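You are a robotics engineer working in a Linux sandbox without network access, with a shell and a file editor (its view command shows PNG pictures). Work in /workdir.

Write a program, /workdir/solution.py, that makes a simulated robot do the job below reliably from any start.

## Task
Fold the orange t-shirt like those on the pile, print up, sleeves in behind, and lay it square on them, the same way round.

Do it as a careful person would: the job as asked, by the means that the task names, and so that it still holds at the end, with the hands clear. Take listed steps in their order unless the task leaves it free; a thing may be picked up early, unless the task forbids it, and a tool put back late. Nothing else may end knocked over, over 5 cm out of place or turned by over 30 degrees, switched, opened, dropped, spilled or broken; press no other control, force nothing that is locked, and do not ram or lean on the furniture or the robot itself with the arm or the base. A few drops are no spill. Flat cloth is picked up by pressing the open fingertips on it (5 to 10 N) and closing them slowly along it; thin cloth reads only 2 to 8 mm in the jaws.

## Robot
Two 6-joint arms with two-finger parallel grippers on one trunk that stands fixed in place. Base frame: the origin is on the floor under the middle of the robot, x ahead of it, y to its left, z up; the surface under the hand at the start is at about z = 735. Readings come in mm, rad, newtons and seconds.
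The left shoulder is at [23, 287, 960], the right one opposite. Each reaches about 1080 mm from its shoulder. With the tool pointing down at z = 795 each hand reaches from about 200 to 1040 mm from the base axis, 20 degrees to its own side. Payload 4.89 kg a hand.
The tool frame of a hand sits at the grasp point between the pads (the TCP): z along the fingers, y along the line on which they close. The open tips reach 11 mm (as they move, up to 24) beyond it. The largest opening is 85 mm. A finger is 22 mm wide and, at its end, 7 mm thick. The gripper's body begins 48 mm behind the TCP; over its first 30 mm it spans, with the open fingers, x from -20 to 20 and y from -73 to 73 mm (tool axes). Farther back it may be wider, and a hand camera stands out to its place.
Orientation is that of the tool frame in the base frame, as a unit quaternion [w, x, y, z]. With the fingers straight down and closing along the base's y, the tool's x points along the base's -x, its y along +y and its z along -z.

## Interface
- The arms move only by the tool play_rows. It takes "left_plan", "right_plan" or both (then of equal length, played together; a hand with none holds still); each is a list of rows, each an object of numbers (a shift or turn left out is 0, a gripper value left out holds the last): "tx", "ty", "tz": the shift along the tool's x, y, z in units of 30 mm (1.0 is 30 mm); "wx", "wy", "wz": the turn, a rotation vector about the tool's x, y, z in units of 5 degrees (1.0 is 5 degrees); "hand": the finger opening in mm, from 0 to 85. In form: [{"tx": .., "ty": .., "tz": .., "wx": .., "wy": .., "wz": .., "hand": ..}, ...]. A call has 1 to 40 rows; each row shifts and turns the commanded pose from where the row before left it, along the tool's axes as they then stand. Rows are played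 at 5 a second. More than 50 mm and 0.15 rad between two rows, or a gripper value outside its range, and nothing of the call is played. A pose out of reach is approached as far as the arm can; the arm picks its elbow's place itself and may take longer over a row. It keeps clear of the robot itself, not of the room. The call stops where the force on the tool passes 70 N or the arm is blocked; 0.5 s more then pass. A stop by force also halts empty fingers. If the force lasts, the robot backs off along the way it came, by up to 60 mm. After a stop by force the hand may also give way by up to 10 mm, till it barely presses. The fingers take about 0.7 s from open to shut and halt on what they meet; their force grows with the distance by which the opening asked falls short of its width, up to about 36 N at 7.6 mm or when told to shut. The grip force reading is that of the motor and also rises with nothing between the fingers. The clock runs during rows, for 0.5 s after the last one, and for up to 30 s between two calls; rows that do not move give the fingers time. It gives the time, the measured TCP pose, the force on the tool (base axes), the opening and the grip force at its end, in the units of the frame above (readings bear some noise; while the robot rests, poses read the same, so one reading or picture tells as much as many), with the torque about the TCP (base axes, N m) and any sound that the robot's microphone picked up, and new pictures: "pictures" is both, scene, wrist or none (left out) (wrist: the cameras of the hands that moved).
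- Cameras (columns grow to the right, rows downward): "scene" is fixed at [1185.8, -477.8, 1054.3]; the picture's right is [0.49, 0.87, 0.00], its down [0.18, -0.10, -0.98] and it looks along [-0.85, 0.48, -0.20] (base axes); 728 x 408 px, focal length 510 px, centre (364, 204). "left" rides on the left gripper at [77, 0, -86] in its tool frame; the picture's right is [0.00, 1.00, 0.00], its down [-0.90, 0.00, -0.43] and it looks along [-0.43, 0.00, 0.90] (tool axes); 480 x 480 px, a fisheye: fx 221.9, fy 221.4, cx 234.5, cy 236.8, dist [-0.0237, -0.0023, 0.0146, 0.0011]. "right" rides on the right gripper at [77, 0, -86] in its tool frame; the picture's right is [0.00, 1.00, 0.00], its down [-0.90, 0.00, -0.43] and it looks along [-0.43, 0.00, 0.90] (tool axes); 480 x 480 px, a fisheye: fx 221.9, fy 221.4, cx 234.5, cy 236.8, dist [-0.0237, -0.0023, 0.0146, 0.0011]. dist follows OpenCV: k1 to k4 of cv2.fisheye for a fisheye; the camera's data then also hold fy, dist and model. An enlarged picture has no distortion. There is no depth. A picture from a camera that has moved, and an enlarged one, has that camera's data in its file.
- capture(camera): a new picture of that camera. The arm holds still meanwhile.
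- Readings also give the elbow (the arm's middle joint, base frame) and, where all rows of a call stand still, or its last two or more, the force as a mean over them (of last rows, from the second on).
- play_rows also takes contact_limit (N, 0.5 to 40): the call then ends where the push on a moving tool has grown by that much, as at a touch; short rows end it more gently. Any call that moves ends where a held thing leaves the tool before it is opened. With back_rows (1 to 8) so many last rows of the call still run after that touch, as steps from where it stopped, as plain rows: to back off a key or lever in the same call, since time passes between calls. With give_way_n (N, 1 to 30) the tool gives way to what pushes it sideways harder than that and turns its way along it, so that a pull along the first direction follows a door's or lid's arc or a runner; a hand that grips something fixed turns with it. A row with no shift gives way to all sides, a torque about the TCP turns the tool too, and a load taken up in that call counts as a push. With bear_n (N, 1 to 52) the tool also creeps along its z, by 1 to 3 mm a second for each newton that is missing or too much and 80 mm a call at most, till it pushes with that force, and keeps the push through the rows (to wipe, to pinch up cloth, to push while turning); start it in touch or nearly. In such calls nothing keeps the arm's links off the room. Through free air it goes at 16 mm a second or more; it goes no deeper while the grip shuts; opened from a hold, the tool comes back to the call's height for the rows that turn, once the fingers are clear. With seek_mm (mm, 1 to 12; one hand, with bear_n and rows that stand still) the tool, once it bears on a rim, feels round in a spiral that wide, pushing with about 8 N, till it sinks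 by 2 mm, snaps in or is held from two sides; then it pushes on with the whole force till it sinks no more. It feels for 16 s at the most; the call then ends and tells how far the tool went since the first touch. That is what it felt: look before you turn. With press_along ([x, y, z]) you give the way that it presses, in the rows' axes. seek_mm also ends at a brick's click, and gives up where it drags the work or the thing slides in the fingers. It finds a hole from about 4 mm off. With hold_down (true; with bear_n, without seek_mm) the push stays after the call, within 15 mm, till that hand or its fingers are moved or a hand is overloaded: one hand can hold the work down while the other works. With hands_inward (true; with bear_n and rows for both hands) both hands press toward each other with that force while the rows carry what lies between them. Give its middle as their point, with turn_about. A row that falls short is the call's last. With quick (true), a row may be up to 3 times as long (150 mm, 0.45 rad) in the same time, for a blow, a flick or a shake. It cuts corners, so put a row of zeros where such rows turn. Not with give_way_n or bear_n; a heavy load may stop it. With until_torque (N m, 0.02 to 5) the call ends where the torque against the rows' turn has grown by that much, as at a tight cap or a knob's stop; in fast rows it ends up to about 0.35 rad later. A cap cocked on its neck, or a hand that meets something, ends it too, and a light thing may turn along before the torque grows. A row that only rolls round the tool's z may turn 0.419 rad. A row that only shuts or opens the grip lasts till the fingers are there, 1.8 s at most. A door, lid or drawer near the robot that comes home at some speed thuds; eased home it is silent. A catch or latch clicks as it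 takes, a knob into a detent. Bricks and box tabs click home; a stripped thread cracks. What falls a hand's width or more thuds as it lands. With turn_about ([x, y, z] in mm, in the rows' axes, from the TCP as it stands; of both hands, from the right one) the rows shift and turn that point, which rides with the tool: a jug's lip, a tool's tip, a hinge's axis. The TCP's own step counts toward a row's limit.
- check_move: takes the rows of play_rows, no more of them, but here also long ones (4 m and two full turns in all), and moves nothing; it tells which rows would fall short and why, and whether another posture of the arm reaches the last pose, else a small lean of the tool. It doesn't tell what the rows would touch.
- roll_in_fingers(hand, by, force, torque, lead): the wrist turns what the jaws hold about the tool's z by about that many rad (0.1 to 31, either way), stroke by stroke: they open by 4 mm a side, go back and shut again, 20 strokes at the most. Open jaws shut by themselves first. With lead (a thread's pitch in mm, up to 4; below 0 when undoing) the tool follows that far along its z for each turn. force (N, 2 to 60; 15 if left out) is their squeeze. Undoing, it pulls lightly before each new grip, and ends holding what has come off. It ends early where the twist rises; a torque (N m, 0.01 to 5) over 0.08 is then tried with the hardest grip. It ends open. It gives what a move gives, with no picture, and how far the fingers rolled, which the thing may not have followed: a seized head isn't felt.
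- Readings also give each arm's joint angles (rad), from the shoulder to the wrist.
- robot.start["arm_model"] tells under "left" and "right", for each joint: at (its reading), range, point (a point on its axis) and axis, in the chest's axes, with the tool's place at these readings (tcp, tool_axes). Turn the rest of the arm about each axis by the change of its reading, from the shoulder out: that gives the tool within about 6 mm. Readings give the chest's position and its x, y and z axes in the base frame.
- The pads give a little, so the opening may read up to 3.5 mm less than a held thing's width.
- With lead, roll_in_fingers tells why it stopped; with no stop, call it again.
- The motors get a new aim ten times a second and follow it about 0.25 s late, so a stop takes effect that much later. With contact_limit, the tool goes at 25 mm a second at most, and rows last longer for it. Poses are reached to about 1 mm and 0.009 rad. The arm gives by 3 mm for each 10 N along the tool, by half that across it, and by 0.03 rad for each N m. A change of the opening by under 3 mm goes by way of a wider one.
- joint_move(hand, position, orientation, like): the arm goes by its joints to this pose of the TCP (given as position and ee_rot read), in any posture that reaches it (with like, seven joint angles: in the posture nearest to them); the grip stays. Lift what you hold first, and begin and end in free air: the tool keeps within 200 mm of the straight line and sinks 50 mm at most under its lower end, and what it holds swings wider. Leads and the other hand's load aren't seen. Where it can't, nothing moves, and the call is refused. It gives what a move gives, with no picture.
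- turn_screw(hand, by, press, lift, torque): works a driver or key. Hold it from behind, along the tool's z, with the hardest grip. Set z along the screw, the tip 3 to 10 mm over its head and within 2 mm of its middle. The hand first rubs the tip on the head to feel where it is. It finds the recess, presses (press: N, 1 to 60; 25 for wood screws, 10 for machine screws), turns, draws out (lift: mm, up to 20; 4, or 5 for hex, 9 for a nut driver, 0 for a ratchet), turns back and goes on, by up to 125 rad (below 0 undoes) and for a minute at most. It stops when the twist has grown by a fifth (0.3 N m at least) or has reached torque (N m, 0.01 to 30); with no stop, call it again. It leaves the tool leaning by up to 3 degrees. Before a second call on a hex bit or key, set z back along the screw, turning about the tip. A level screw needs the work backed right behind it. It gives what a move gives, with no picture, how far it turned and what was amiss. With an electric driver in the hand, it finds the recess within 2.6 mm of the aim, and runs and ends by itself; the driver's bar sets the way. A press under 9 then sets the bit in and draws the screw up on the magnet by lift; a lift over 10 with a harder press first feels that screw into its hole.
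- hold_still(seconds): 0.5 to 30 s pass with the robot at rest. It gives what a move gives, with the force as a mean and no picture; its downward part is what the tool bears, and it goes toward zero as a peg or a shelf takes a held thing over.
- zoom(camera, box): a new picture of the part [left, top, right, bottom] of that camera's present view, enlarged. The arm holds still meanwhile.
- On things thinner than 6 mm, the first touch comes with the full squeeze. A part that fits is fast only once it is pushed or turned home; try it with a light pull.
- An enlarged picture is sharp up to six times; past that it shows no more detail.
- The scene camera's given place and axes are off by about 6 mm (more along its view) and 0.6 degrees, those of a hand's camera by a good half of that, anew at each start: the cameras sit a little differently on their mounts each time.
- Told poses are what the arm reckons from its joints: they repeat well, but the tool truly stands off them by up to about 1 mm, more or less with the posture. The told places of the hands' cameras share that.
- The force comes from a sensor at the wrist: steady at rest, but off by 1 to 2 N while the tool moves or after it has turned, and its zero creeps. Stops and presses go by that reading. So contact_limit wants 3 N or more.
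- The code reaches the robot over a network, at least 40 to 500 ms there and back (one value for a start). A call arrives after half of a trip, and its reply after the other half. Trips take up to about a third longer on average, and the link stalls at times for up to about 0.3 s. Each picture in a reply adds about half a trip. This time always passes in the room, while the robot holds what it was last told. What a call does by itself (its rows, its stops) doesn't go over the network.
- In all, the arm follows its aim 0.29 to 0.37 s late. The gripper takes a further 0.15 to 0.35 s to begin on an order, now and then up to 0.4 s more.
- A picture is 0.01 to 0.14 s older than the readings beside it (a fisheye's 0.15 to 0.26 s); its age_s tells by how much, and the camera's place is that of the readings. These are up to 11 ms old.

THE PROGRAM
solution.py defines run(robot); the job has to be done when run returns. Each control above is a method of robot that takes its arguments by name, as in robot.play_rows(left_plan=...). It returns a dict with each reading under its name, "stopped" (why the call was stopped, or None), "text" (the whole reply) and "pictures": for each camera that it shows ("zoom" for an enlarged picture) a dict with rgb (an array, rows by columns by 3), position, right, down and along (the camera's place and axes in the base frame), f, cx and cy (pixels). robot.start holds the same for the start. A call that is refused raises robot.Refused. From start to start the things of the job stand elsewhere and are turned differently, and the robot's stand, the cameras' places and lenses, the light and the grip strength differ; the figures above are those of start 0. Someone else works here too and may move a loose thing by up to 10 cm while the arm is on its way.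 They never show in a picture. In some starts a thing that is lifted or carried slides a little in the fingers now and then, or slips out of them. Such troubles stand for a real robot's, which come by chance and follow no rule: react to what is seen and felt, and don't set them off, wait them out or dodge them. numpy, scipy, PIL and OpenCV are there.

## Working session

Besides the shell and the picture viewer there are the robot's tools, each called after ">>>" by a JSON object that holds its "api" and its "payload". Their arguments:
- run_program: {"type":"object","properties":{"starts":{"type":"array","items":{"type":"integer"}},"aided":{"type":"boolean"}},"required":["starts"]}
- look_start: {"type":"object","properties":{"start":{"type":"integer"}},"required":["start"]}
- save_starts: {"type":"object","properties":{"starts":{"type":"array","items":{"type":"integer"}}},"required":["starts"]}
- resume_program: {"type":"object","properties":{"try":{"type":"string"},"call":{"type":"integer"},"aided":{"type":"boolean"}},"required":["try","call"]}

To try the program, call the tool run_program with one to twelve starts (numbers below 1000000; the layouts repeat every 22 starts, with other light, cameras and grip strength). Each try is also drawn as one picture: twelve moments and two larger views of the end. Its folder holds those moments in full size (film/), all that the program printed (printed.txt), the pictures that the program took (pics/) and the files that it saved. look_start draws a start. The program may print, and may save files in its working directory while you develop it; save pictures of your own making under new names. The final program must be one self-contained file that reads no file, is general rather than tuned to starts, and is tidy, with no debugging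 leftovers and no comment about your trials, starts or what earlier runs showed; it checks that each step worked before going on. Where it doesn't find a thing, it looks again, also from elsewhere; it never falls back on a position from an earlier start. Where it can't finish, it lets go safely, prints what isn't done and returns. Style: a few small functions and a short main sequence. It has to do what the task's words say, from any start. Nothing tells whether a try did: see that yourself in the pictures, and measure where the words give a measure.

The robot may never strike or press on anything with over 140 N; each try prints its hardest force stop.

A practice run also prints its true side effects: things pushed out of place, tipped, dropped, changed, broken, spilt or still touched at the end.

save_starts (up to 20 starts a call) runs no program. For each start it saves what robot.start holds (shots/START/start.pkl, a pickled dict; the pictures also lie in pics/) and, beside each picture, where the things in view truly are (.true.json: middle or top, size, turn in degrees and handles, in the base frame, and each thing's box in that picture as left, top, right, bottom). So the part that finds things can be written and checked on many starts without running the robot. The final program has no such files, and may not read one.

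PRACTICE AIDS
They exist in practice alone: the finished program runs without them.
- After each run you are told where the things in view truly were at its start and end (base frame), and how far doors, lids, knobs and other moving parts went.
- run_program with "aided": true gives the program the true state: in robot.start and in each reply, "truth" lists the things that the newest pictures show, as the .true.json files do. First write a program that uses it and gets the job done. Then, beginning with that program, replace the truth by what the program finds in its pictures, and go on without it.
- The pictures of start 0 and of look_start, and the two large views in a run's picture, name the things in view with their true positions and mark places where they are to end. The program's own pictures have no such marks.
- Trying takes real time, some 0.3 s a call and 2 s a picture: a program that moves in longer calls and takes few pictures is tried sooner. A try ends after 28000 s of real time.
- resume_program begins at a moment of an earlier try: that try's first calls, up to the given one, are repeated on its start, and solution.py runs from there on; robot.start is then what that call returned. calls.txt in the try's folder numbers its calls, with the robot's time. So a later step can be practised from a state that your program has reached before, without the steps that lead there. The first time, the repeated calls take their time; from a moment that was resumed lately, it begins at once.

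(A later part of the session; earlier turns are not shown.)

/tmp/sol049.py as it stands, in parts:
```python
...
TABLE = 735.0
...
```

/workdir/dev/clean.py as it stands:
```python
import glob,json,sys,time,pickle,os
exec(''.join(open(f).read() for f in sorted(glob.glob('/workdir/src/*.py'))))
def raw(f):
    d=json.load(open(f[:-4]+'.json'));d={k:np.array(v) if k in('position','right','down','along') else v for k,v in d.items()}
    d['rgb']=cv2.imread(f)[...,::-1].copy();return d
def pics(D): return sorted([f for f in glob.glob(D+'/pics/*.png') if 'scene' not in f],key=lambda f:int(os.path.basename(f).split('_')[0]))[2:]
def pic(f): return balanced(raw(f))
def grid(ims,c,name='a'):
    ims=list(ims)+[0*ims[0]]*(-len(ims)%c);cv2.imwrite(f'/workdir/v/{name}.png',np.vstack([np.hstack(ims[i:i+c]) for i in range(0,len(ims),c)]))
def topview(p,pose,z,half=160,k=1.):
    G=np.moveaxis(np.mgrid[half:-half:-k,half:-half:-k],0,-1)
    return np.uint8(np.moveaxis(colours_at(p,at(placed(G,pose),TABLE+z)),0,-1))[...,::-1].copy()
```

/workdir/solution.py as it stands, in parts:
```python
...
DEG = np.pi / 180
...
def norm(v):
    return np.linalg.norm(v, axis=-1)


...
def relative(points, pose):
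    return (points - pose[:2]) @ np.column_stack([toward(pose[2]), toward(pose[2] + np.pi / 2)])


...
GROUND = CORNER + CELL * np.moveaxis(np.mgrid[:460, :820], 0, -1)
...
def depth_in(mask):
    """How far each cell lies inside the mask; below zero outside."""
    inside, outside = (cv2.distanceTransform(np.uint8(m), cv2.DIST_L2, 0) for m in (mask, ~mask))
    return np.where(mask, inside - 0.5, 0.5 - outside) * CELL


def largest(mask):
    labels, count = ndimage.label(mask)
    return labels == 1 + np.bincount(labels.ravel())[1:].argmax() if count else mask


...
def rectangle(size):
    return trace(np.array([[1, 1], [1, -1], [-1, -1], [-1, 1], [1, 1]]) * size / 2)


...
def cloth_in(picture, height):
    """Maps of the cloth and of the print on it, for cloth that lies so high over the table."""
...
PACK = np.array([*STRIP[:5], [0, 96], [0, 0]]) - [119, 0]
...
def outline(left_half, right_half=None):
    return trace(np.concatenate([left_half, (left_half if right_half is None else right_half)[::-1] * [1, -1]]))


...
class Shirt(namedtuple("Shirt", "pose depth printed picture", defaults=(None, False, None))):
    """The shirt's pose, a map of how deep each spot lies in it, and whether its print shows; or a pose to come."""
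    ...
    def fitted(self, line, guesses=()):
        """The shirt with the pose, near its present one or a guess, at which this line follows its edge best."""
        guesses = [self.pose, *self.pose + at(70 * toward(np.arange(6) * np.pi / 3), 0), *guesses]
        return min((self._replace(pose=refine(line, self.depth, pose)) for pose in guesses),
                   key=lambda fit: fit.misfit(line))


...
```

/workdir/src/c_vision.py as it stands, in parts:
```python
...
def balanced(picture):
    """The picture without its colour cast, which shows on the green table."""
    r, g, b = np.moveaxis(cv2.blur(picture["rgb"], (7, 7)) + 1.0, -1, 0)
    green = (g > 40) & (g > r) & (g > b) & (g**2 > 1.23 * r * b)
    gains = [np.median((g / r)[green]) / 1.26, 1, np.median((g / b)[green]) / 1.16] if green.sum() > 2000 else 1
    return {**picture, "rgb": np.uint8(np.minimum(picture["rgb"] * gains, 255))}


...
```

```bash
cd /workdir && cp solution.py /tmp/sol051.py && cat > /tmp/t39.py <<'EOF'
exec(open('/workdir/dev/clean.py').read())
T={265:(653,-336,-76),276:(831,-369,-83),277:(468,-142,-147),278:(569,-185,-163),279:(797,-209,-105),280:(601,-192,-125),281:(523,-246,-135),282:(562,-105,-144),283:(617,-381,-145),284:(504,-329,-63),285:(843,-326,-66),287:(653,-336,-76)}
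ims=[]
for st,(x,y,a) in T.items():
    p=pic(pics(f'/workdir/runs/051_start{st}')[-1])
    pose=np.array([x,y,(a+90)*DEG]);im=topview(p,pose,52,170,.8)
    cloth,ink=cloth_in(p,52);cloth=largest(cloth&(norm(GROUND-pose[:2])<300));P=relative(GROUND[cloth],pose)
    print(st,'size-pile',(np.ptp(P,axis=0)-[244,215]).round(),'edges',(np.r_[P.max(0),-P.min(0)]-[122,107.5]*2).round(),'print',relative(GROUND[ink&cloth],pose).mean(0).round())
    cv2.rectangle(im,tuple(int(v/.8) for v in(170-107.5,170-122)),tuple(int(v/.8) for v in(170+107.5,170+122)),(255,255,0));cv2.putText(im,str(st),(3,15),0,.6,(0,0,0));ims.append(im)
grid(ims,4)
EOF
python3 /tmp/t39.py
```

```text
265 size-pile [11. 17.] edges [ 4.  2.  6. 16.] print [-26.  -7.]
276 size-pile [-1. 15.] edges [-9. -8.  8. 22.] print [-28.  -5.]
277 size-pile [1. 9.] edges [ 3. 13. -2. -4.] print [-11.   4.]
278 size-pile [14.  5.] edges [7. 1. 7. 4.] print [-33.  -1.]
279 size-pile [ 7. -3.] edges [  6. -12.   1.   9.] print [-33. -14.]
280 size-pile [ 2. 18.] edges [ 6. 15. -5.  4.] print [-13.   9.]
281 size-pile [7. 2.] edges [10. -5. -2.  7.] print [-20.  -8.]
282 size-pile [17.  7.] edges [ 18. -11.  -2.  18.] print [-16. -15.]
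283 size-pile [12. 39.] edges [ 3.  7.  9. 32.] print [-27. -30.]
284 size-pile [14. 13.] edges [11. -5.  3. 18.] print [-23.  -3.]
285 size-pile [7. 3.] edges [ 0.  4.  7. -1.] print [-26.   6.]
287 size-pile [9. 6.] edges [2. 2. 7. 5.] print [-27.  -2.]
```

View /workdir/v/a.png

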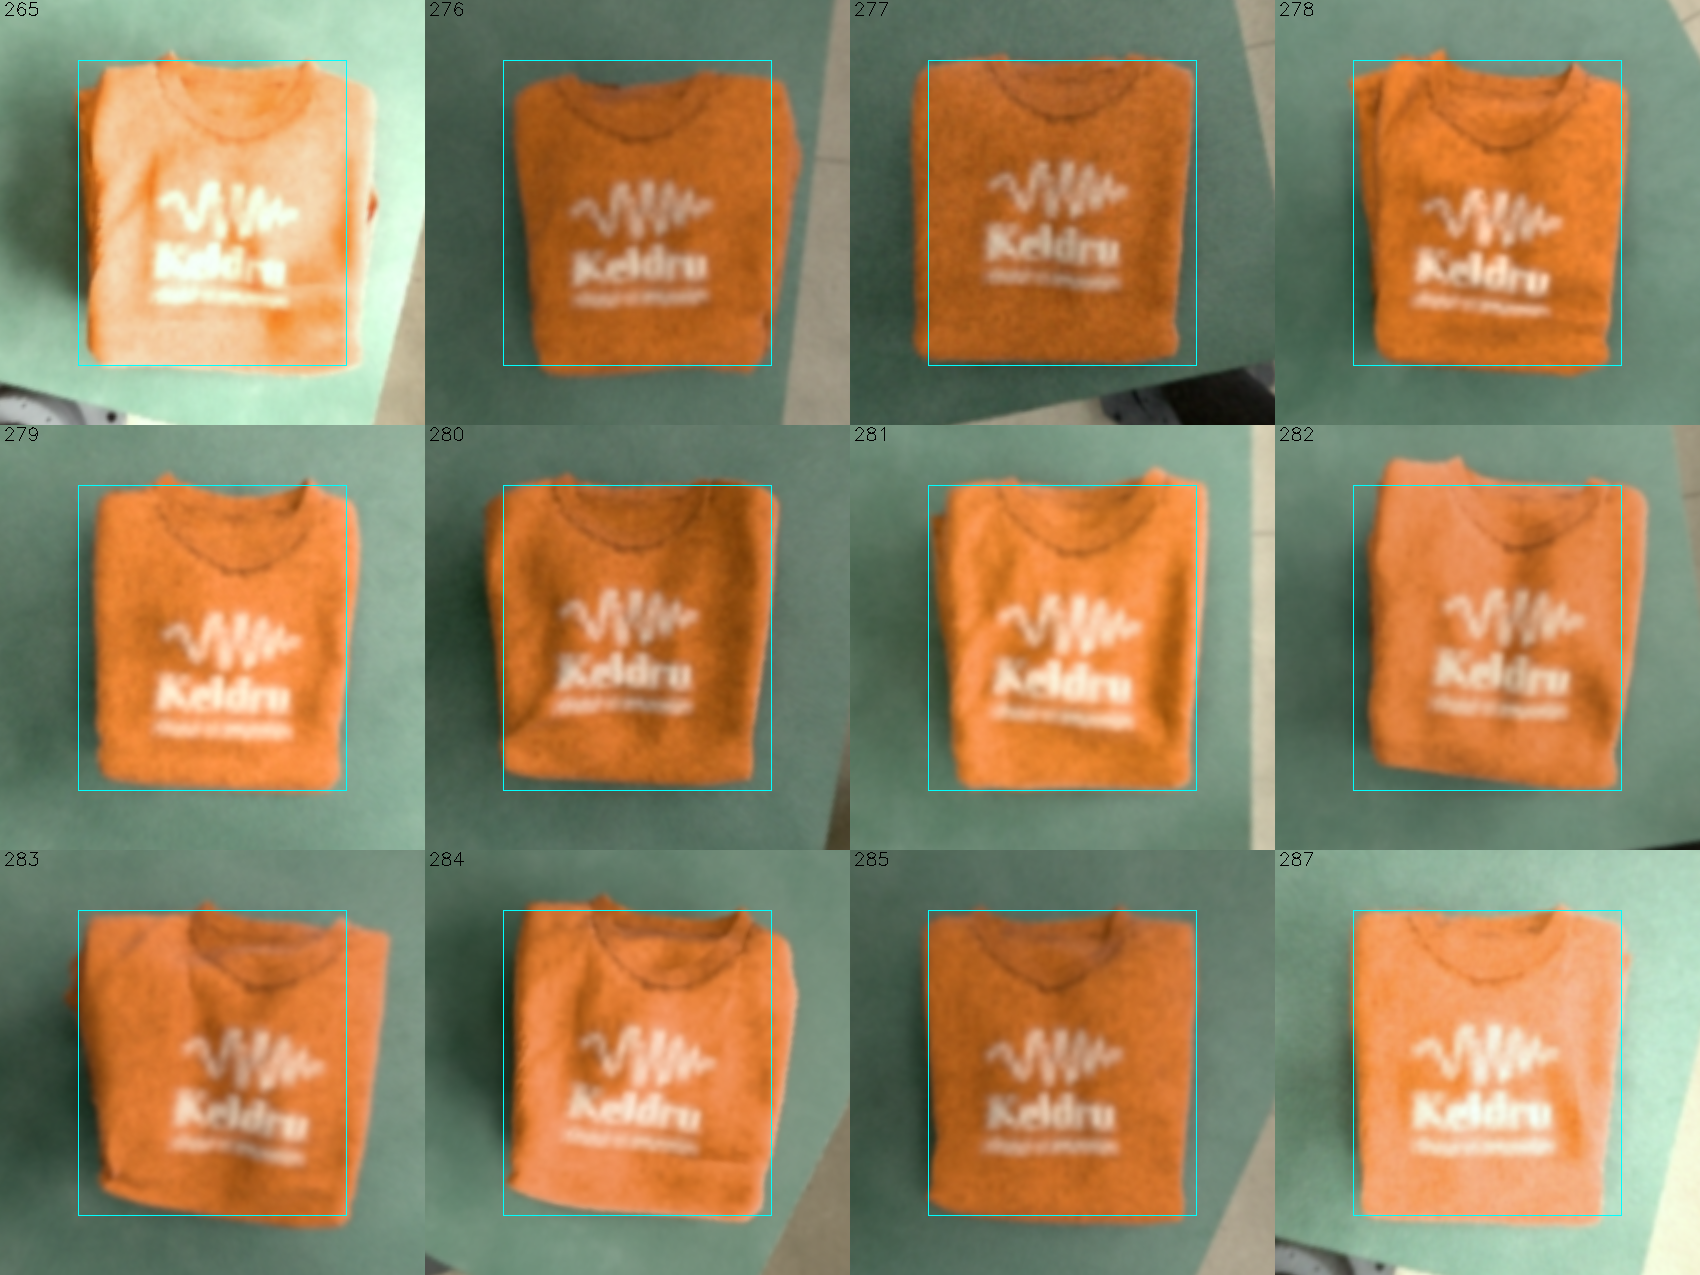

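```bash
cd /workdir && cat > /tmp/t40.py <<'EOF'
exec(open('/workdir/dev/clean.py').read())
st,name,cx,cy=sys.argv[1],sys.argv[2],float(sys.argv[3]),float(sys.argv[4]);ims=[]
for f in pics(f'/workdir/runs/051_start{st}')[9:]:
    p=raw(f)
    if p['position'][2]>TABLE+385:
        im=topview(balanced(p),np.array([cx,cy,0]),10,475,5.);cv2.putText(im,os.path.basename(f).split('_')[0],(3,13),0,.45,(0,255,255));ims.append(im)
print(len(ims));grid(ims,10,name)
EOF
python3 /tmp/t40.py 283 b 760 -130; python3 /tmp/t40.py 287 c 760 -80
```

```text
96
44
```

View /workdir/v/b.png

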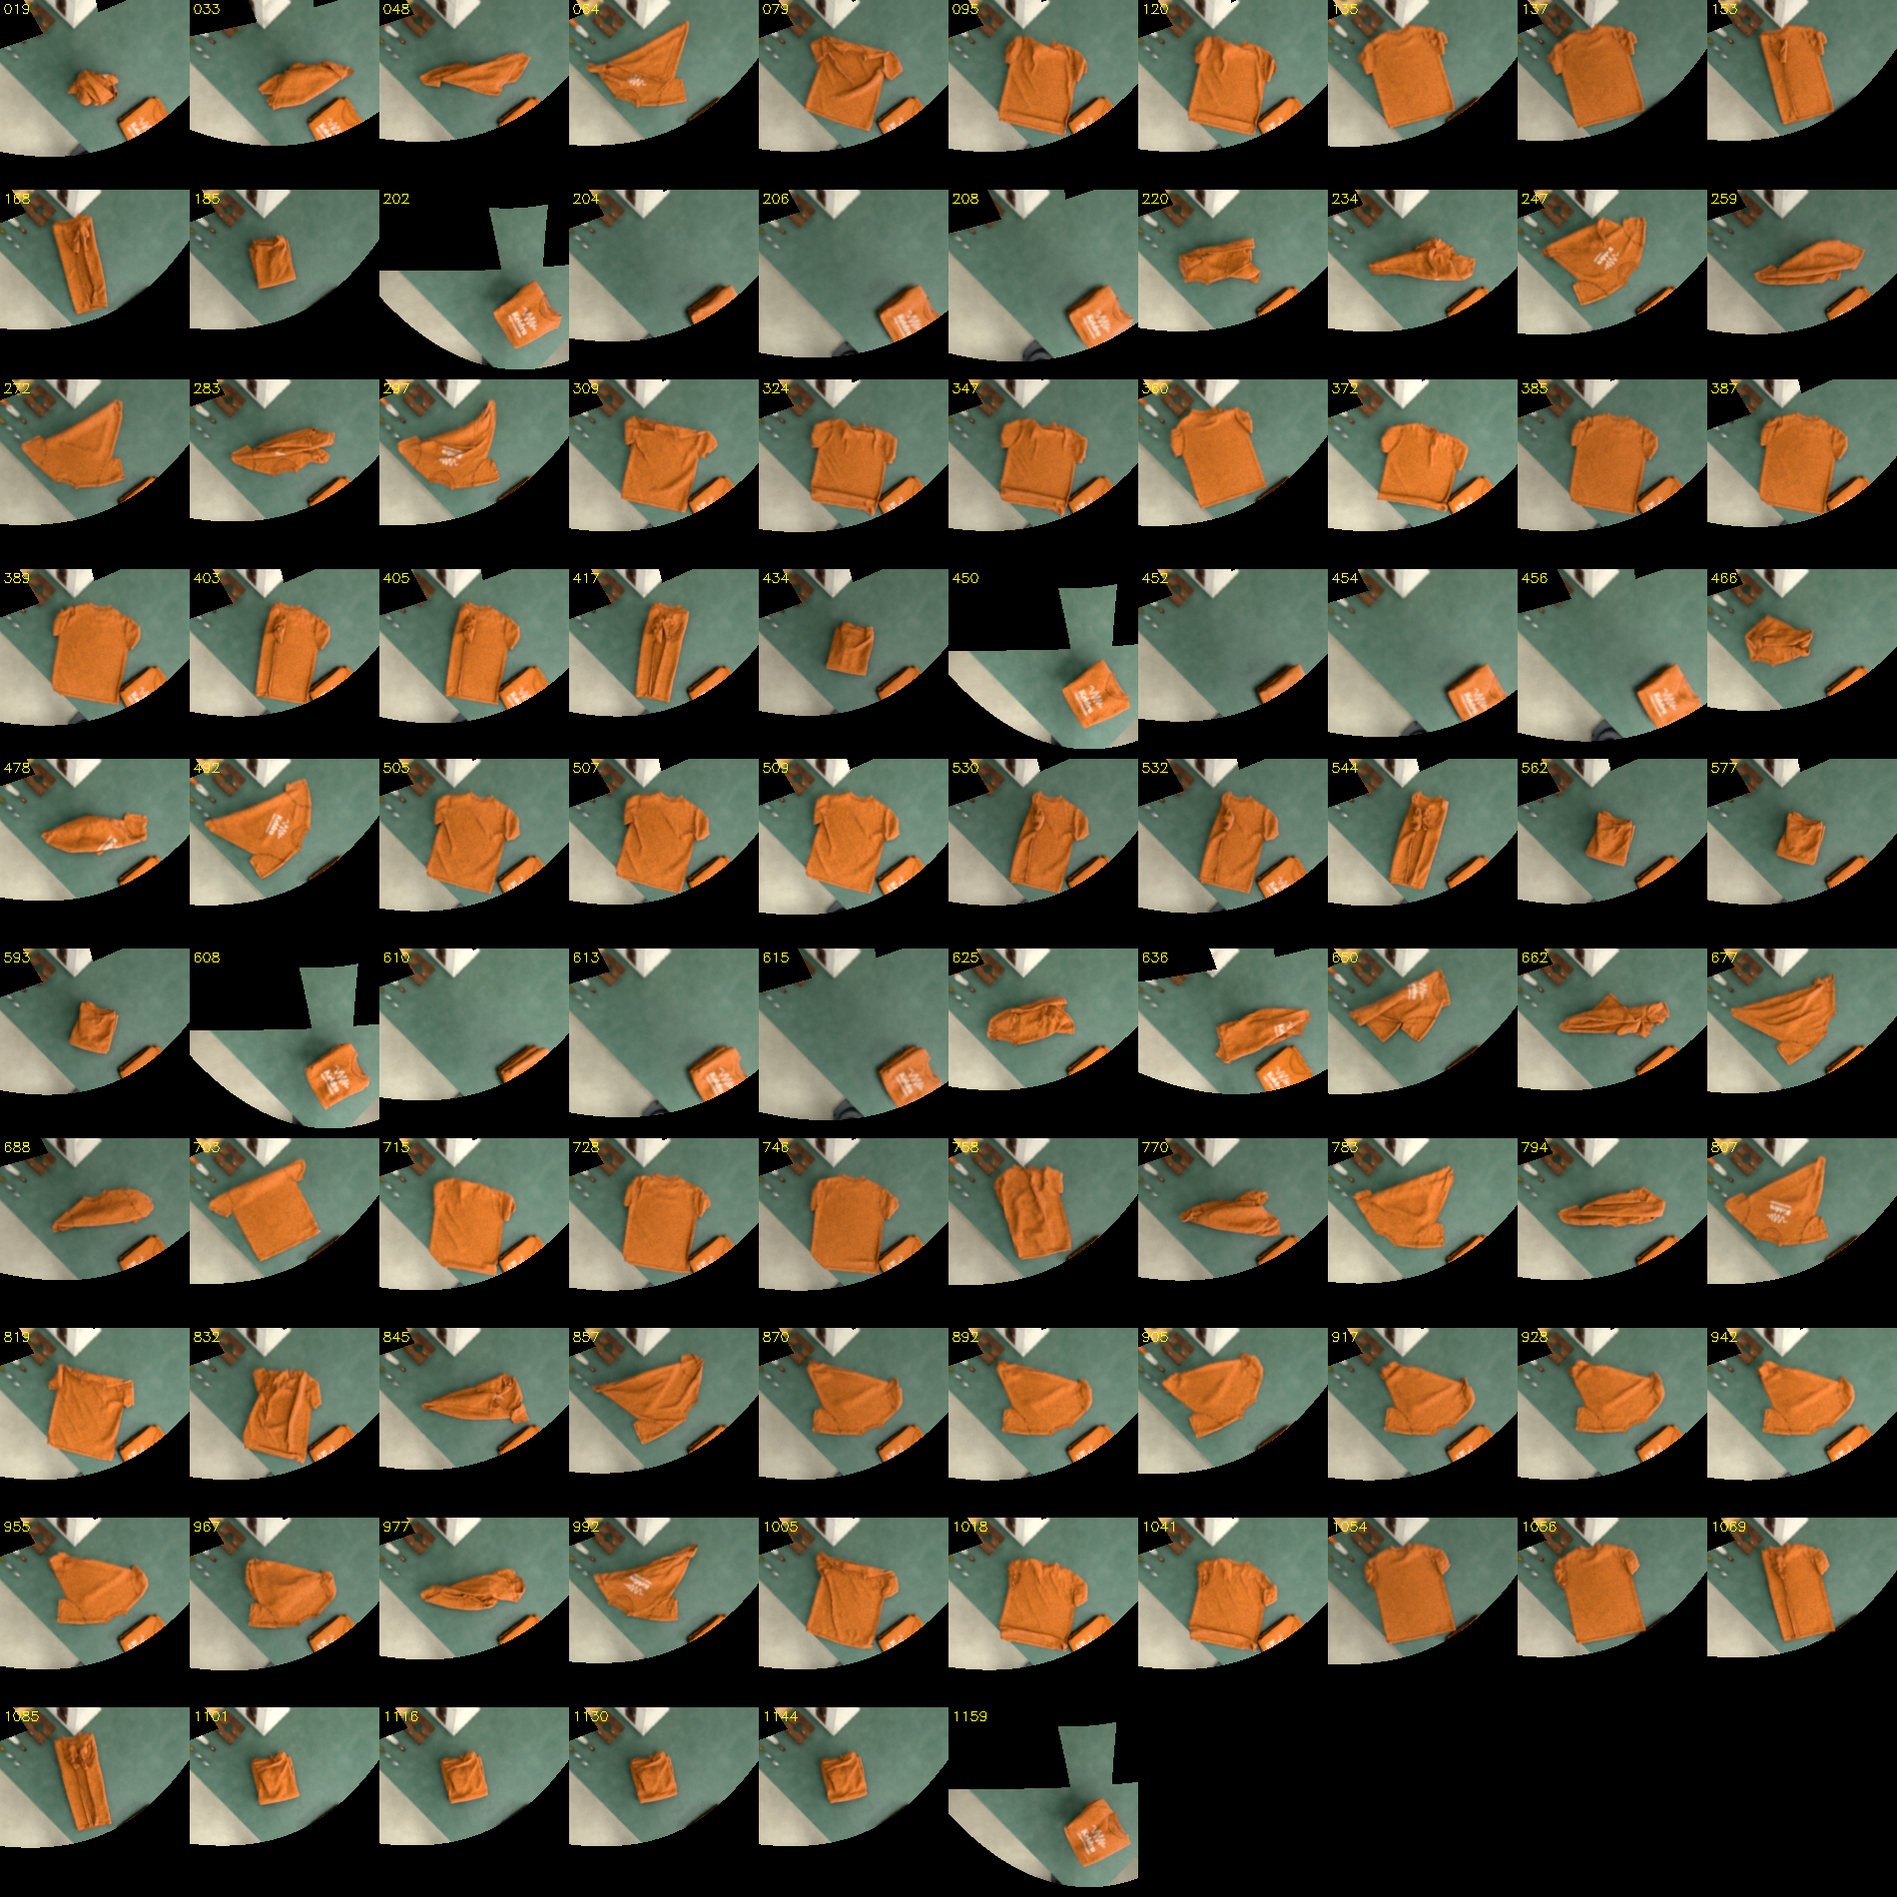

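View /workdir/v/c.png

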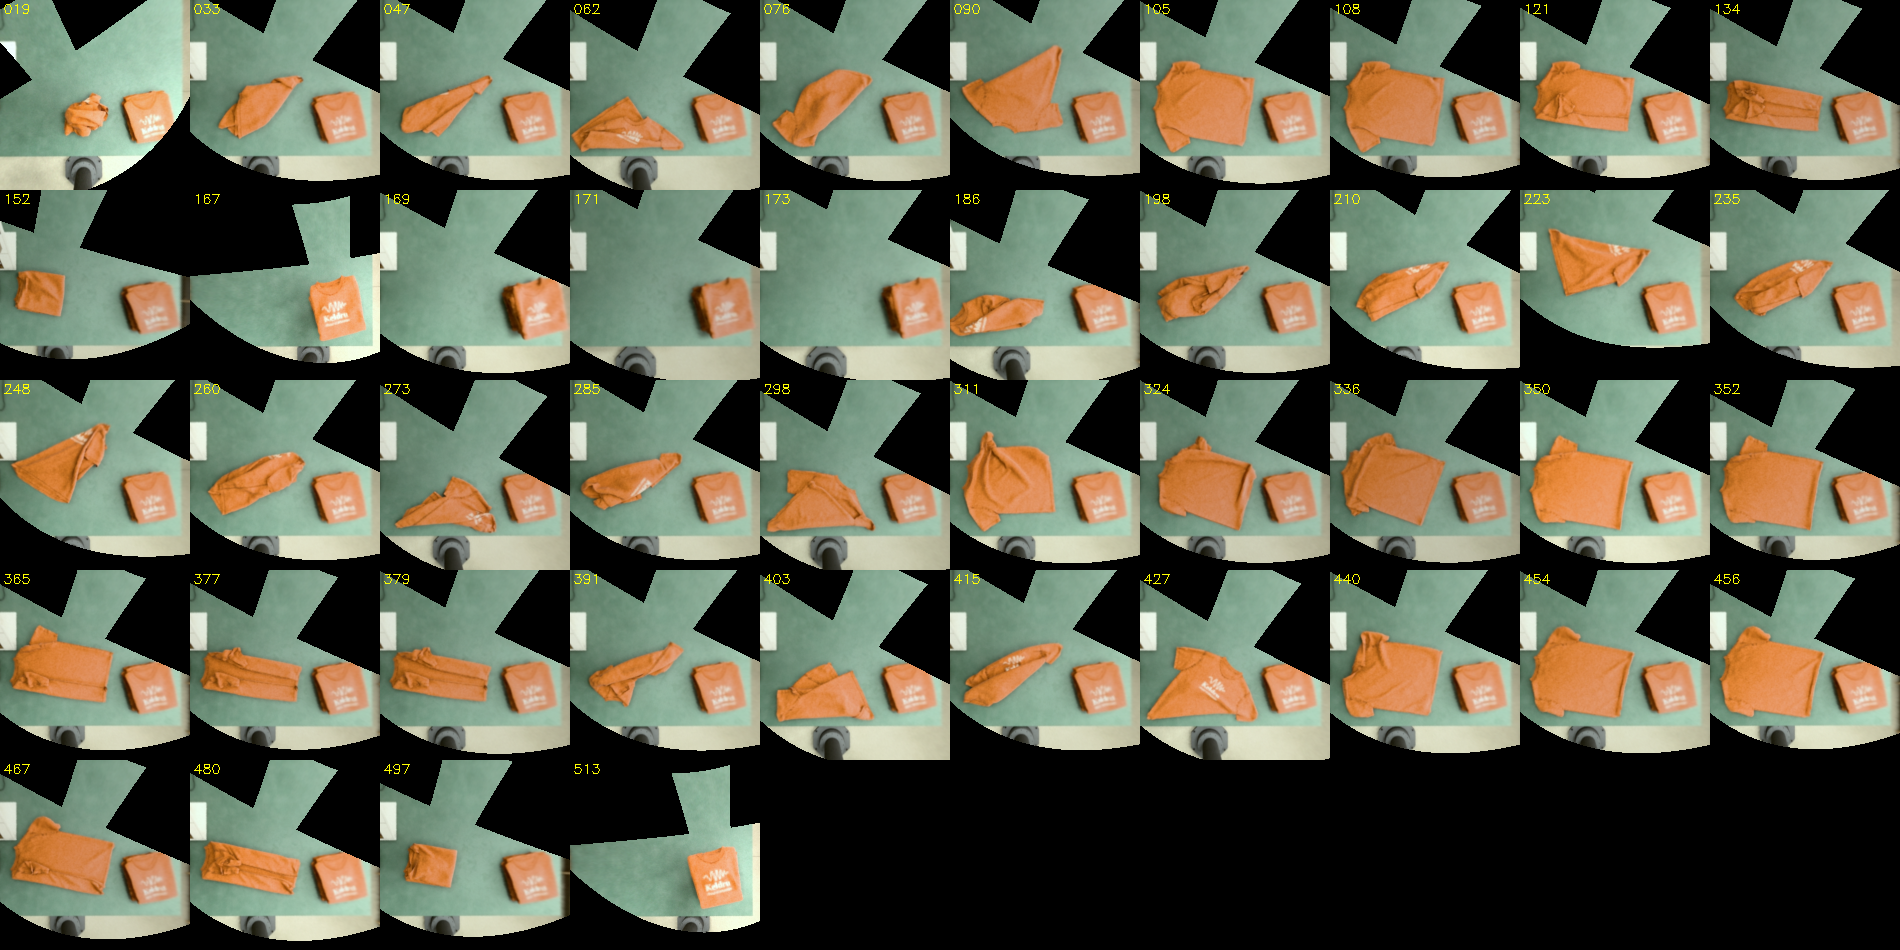

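```bash
cd /workdir && cat > /tmp/t41.py <<'EOF'
exec(open('/workdir/dev/clean.py').read())
D='/workdir/runs/051_start283/pics/';P=lambda n:pic(glob.glob(D+f'{n:03d}_*.png')[0]);pile=np.array([617,-381,-55*DEG]);ims=[]
for n,a in ((185,8),(434,-8),(593,-12),(1144,8)):
    p=P(n);c=largest(cloth_in(p,15)[0]&(norm(GROUND-pile[:2])>200));s=Shirt(np.r_[GROUND[c].mean(0),a*DEG],depth_in(c)).fitted(outline(PACK));ims.append(topview(p,s.pose,15,170)[:,::-1].copy())
for n in (202,450,608,1159): ims.append(topview(P(n),pile,52,170))
for im in ims: cv2.rectangle(im,(62,48),(278,292),(255,255,0))
grid(ims,4)
EOF
python3 /tmp/t41.py; cmp solution.py runs/051_start283/solution.py && echo "same as tested"; grep -nE "truth|open\(|pickle|imwrite|import (os|time|sys)|start ?[0-9]|trial|debug" solution.py; grep -n "print(" solution.py; wc -l solution.py
```

```text
same as tested
1201:            print("Looking again:", reason)
1337:            print("Starting over:", setback)
1349:        print("The shirt lies folded on the pile.")
1351:        print("Not done: the shirt is not folded neatly on the pile;", reason)
1352 solution.py
```

View /workdir/v/a.png

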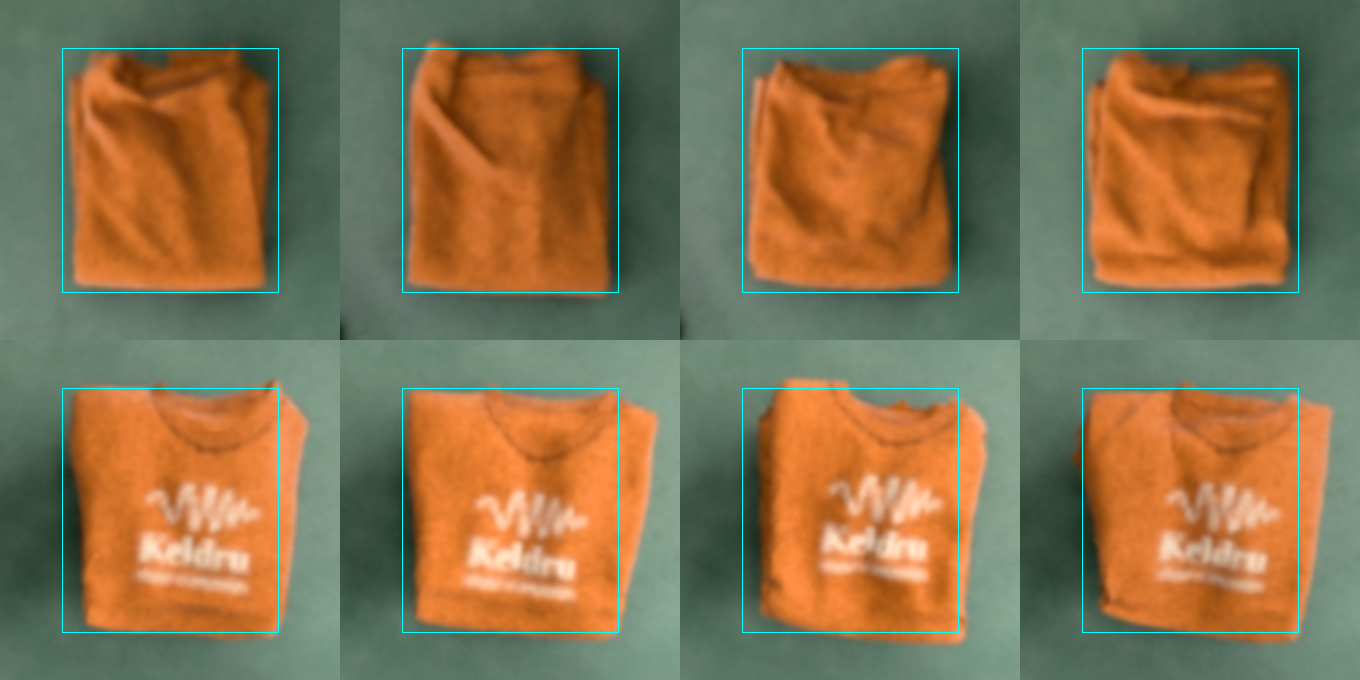

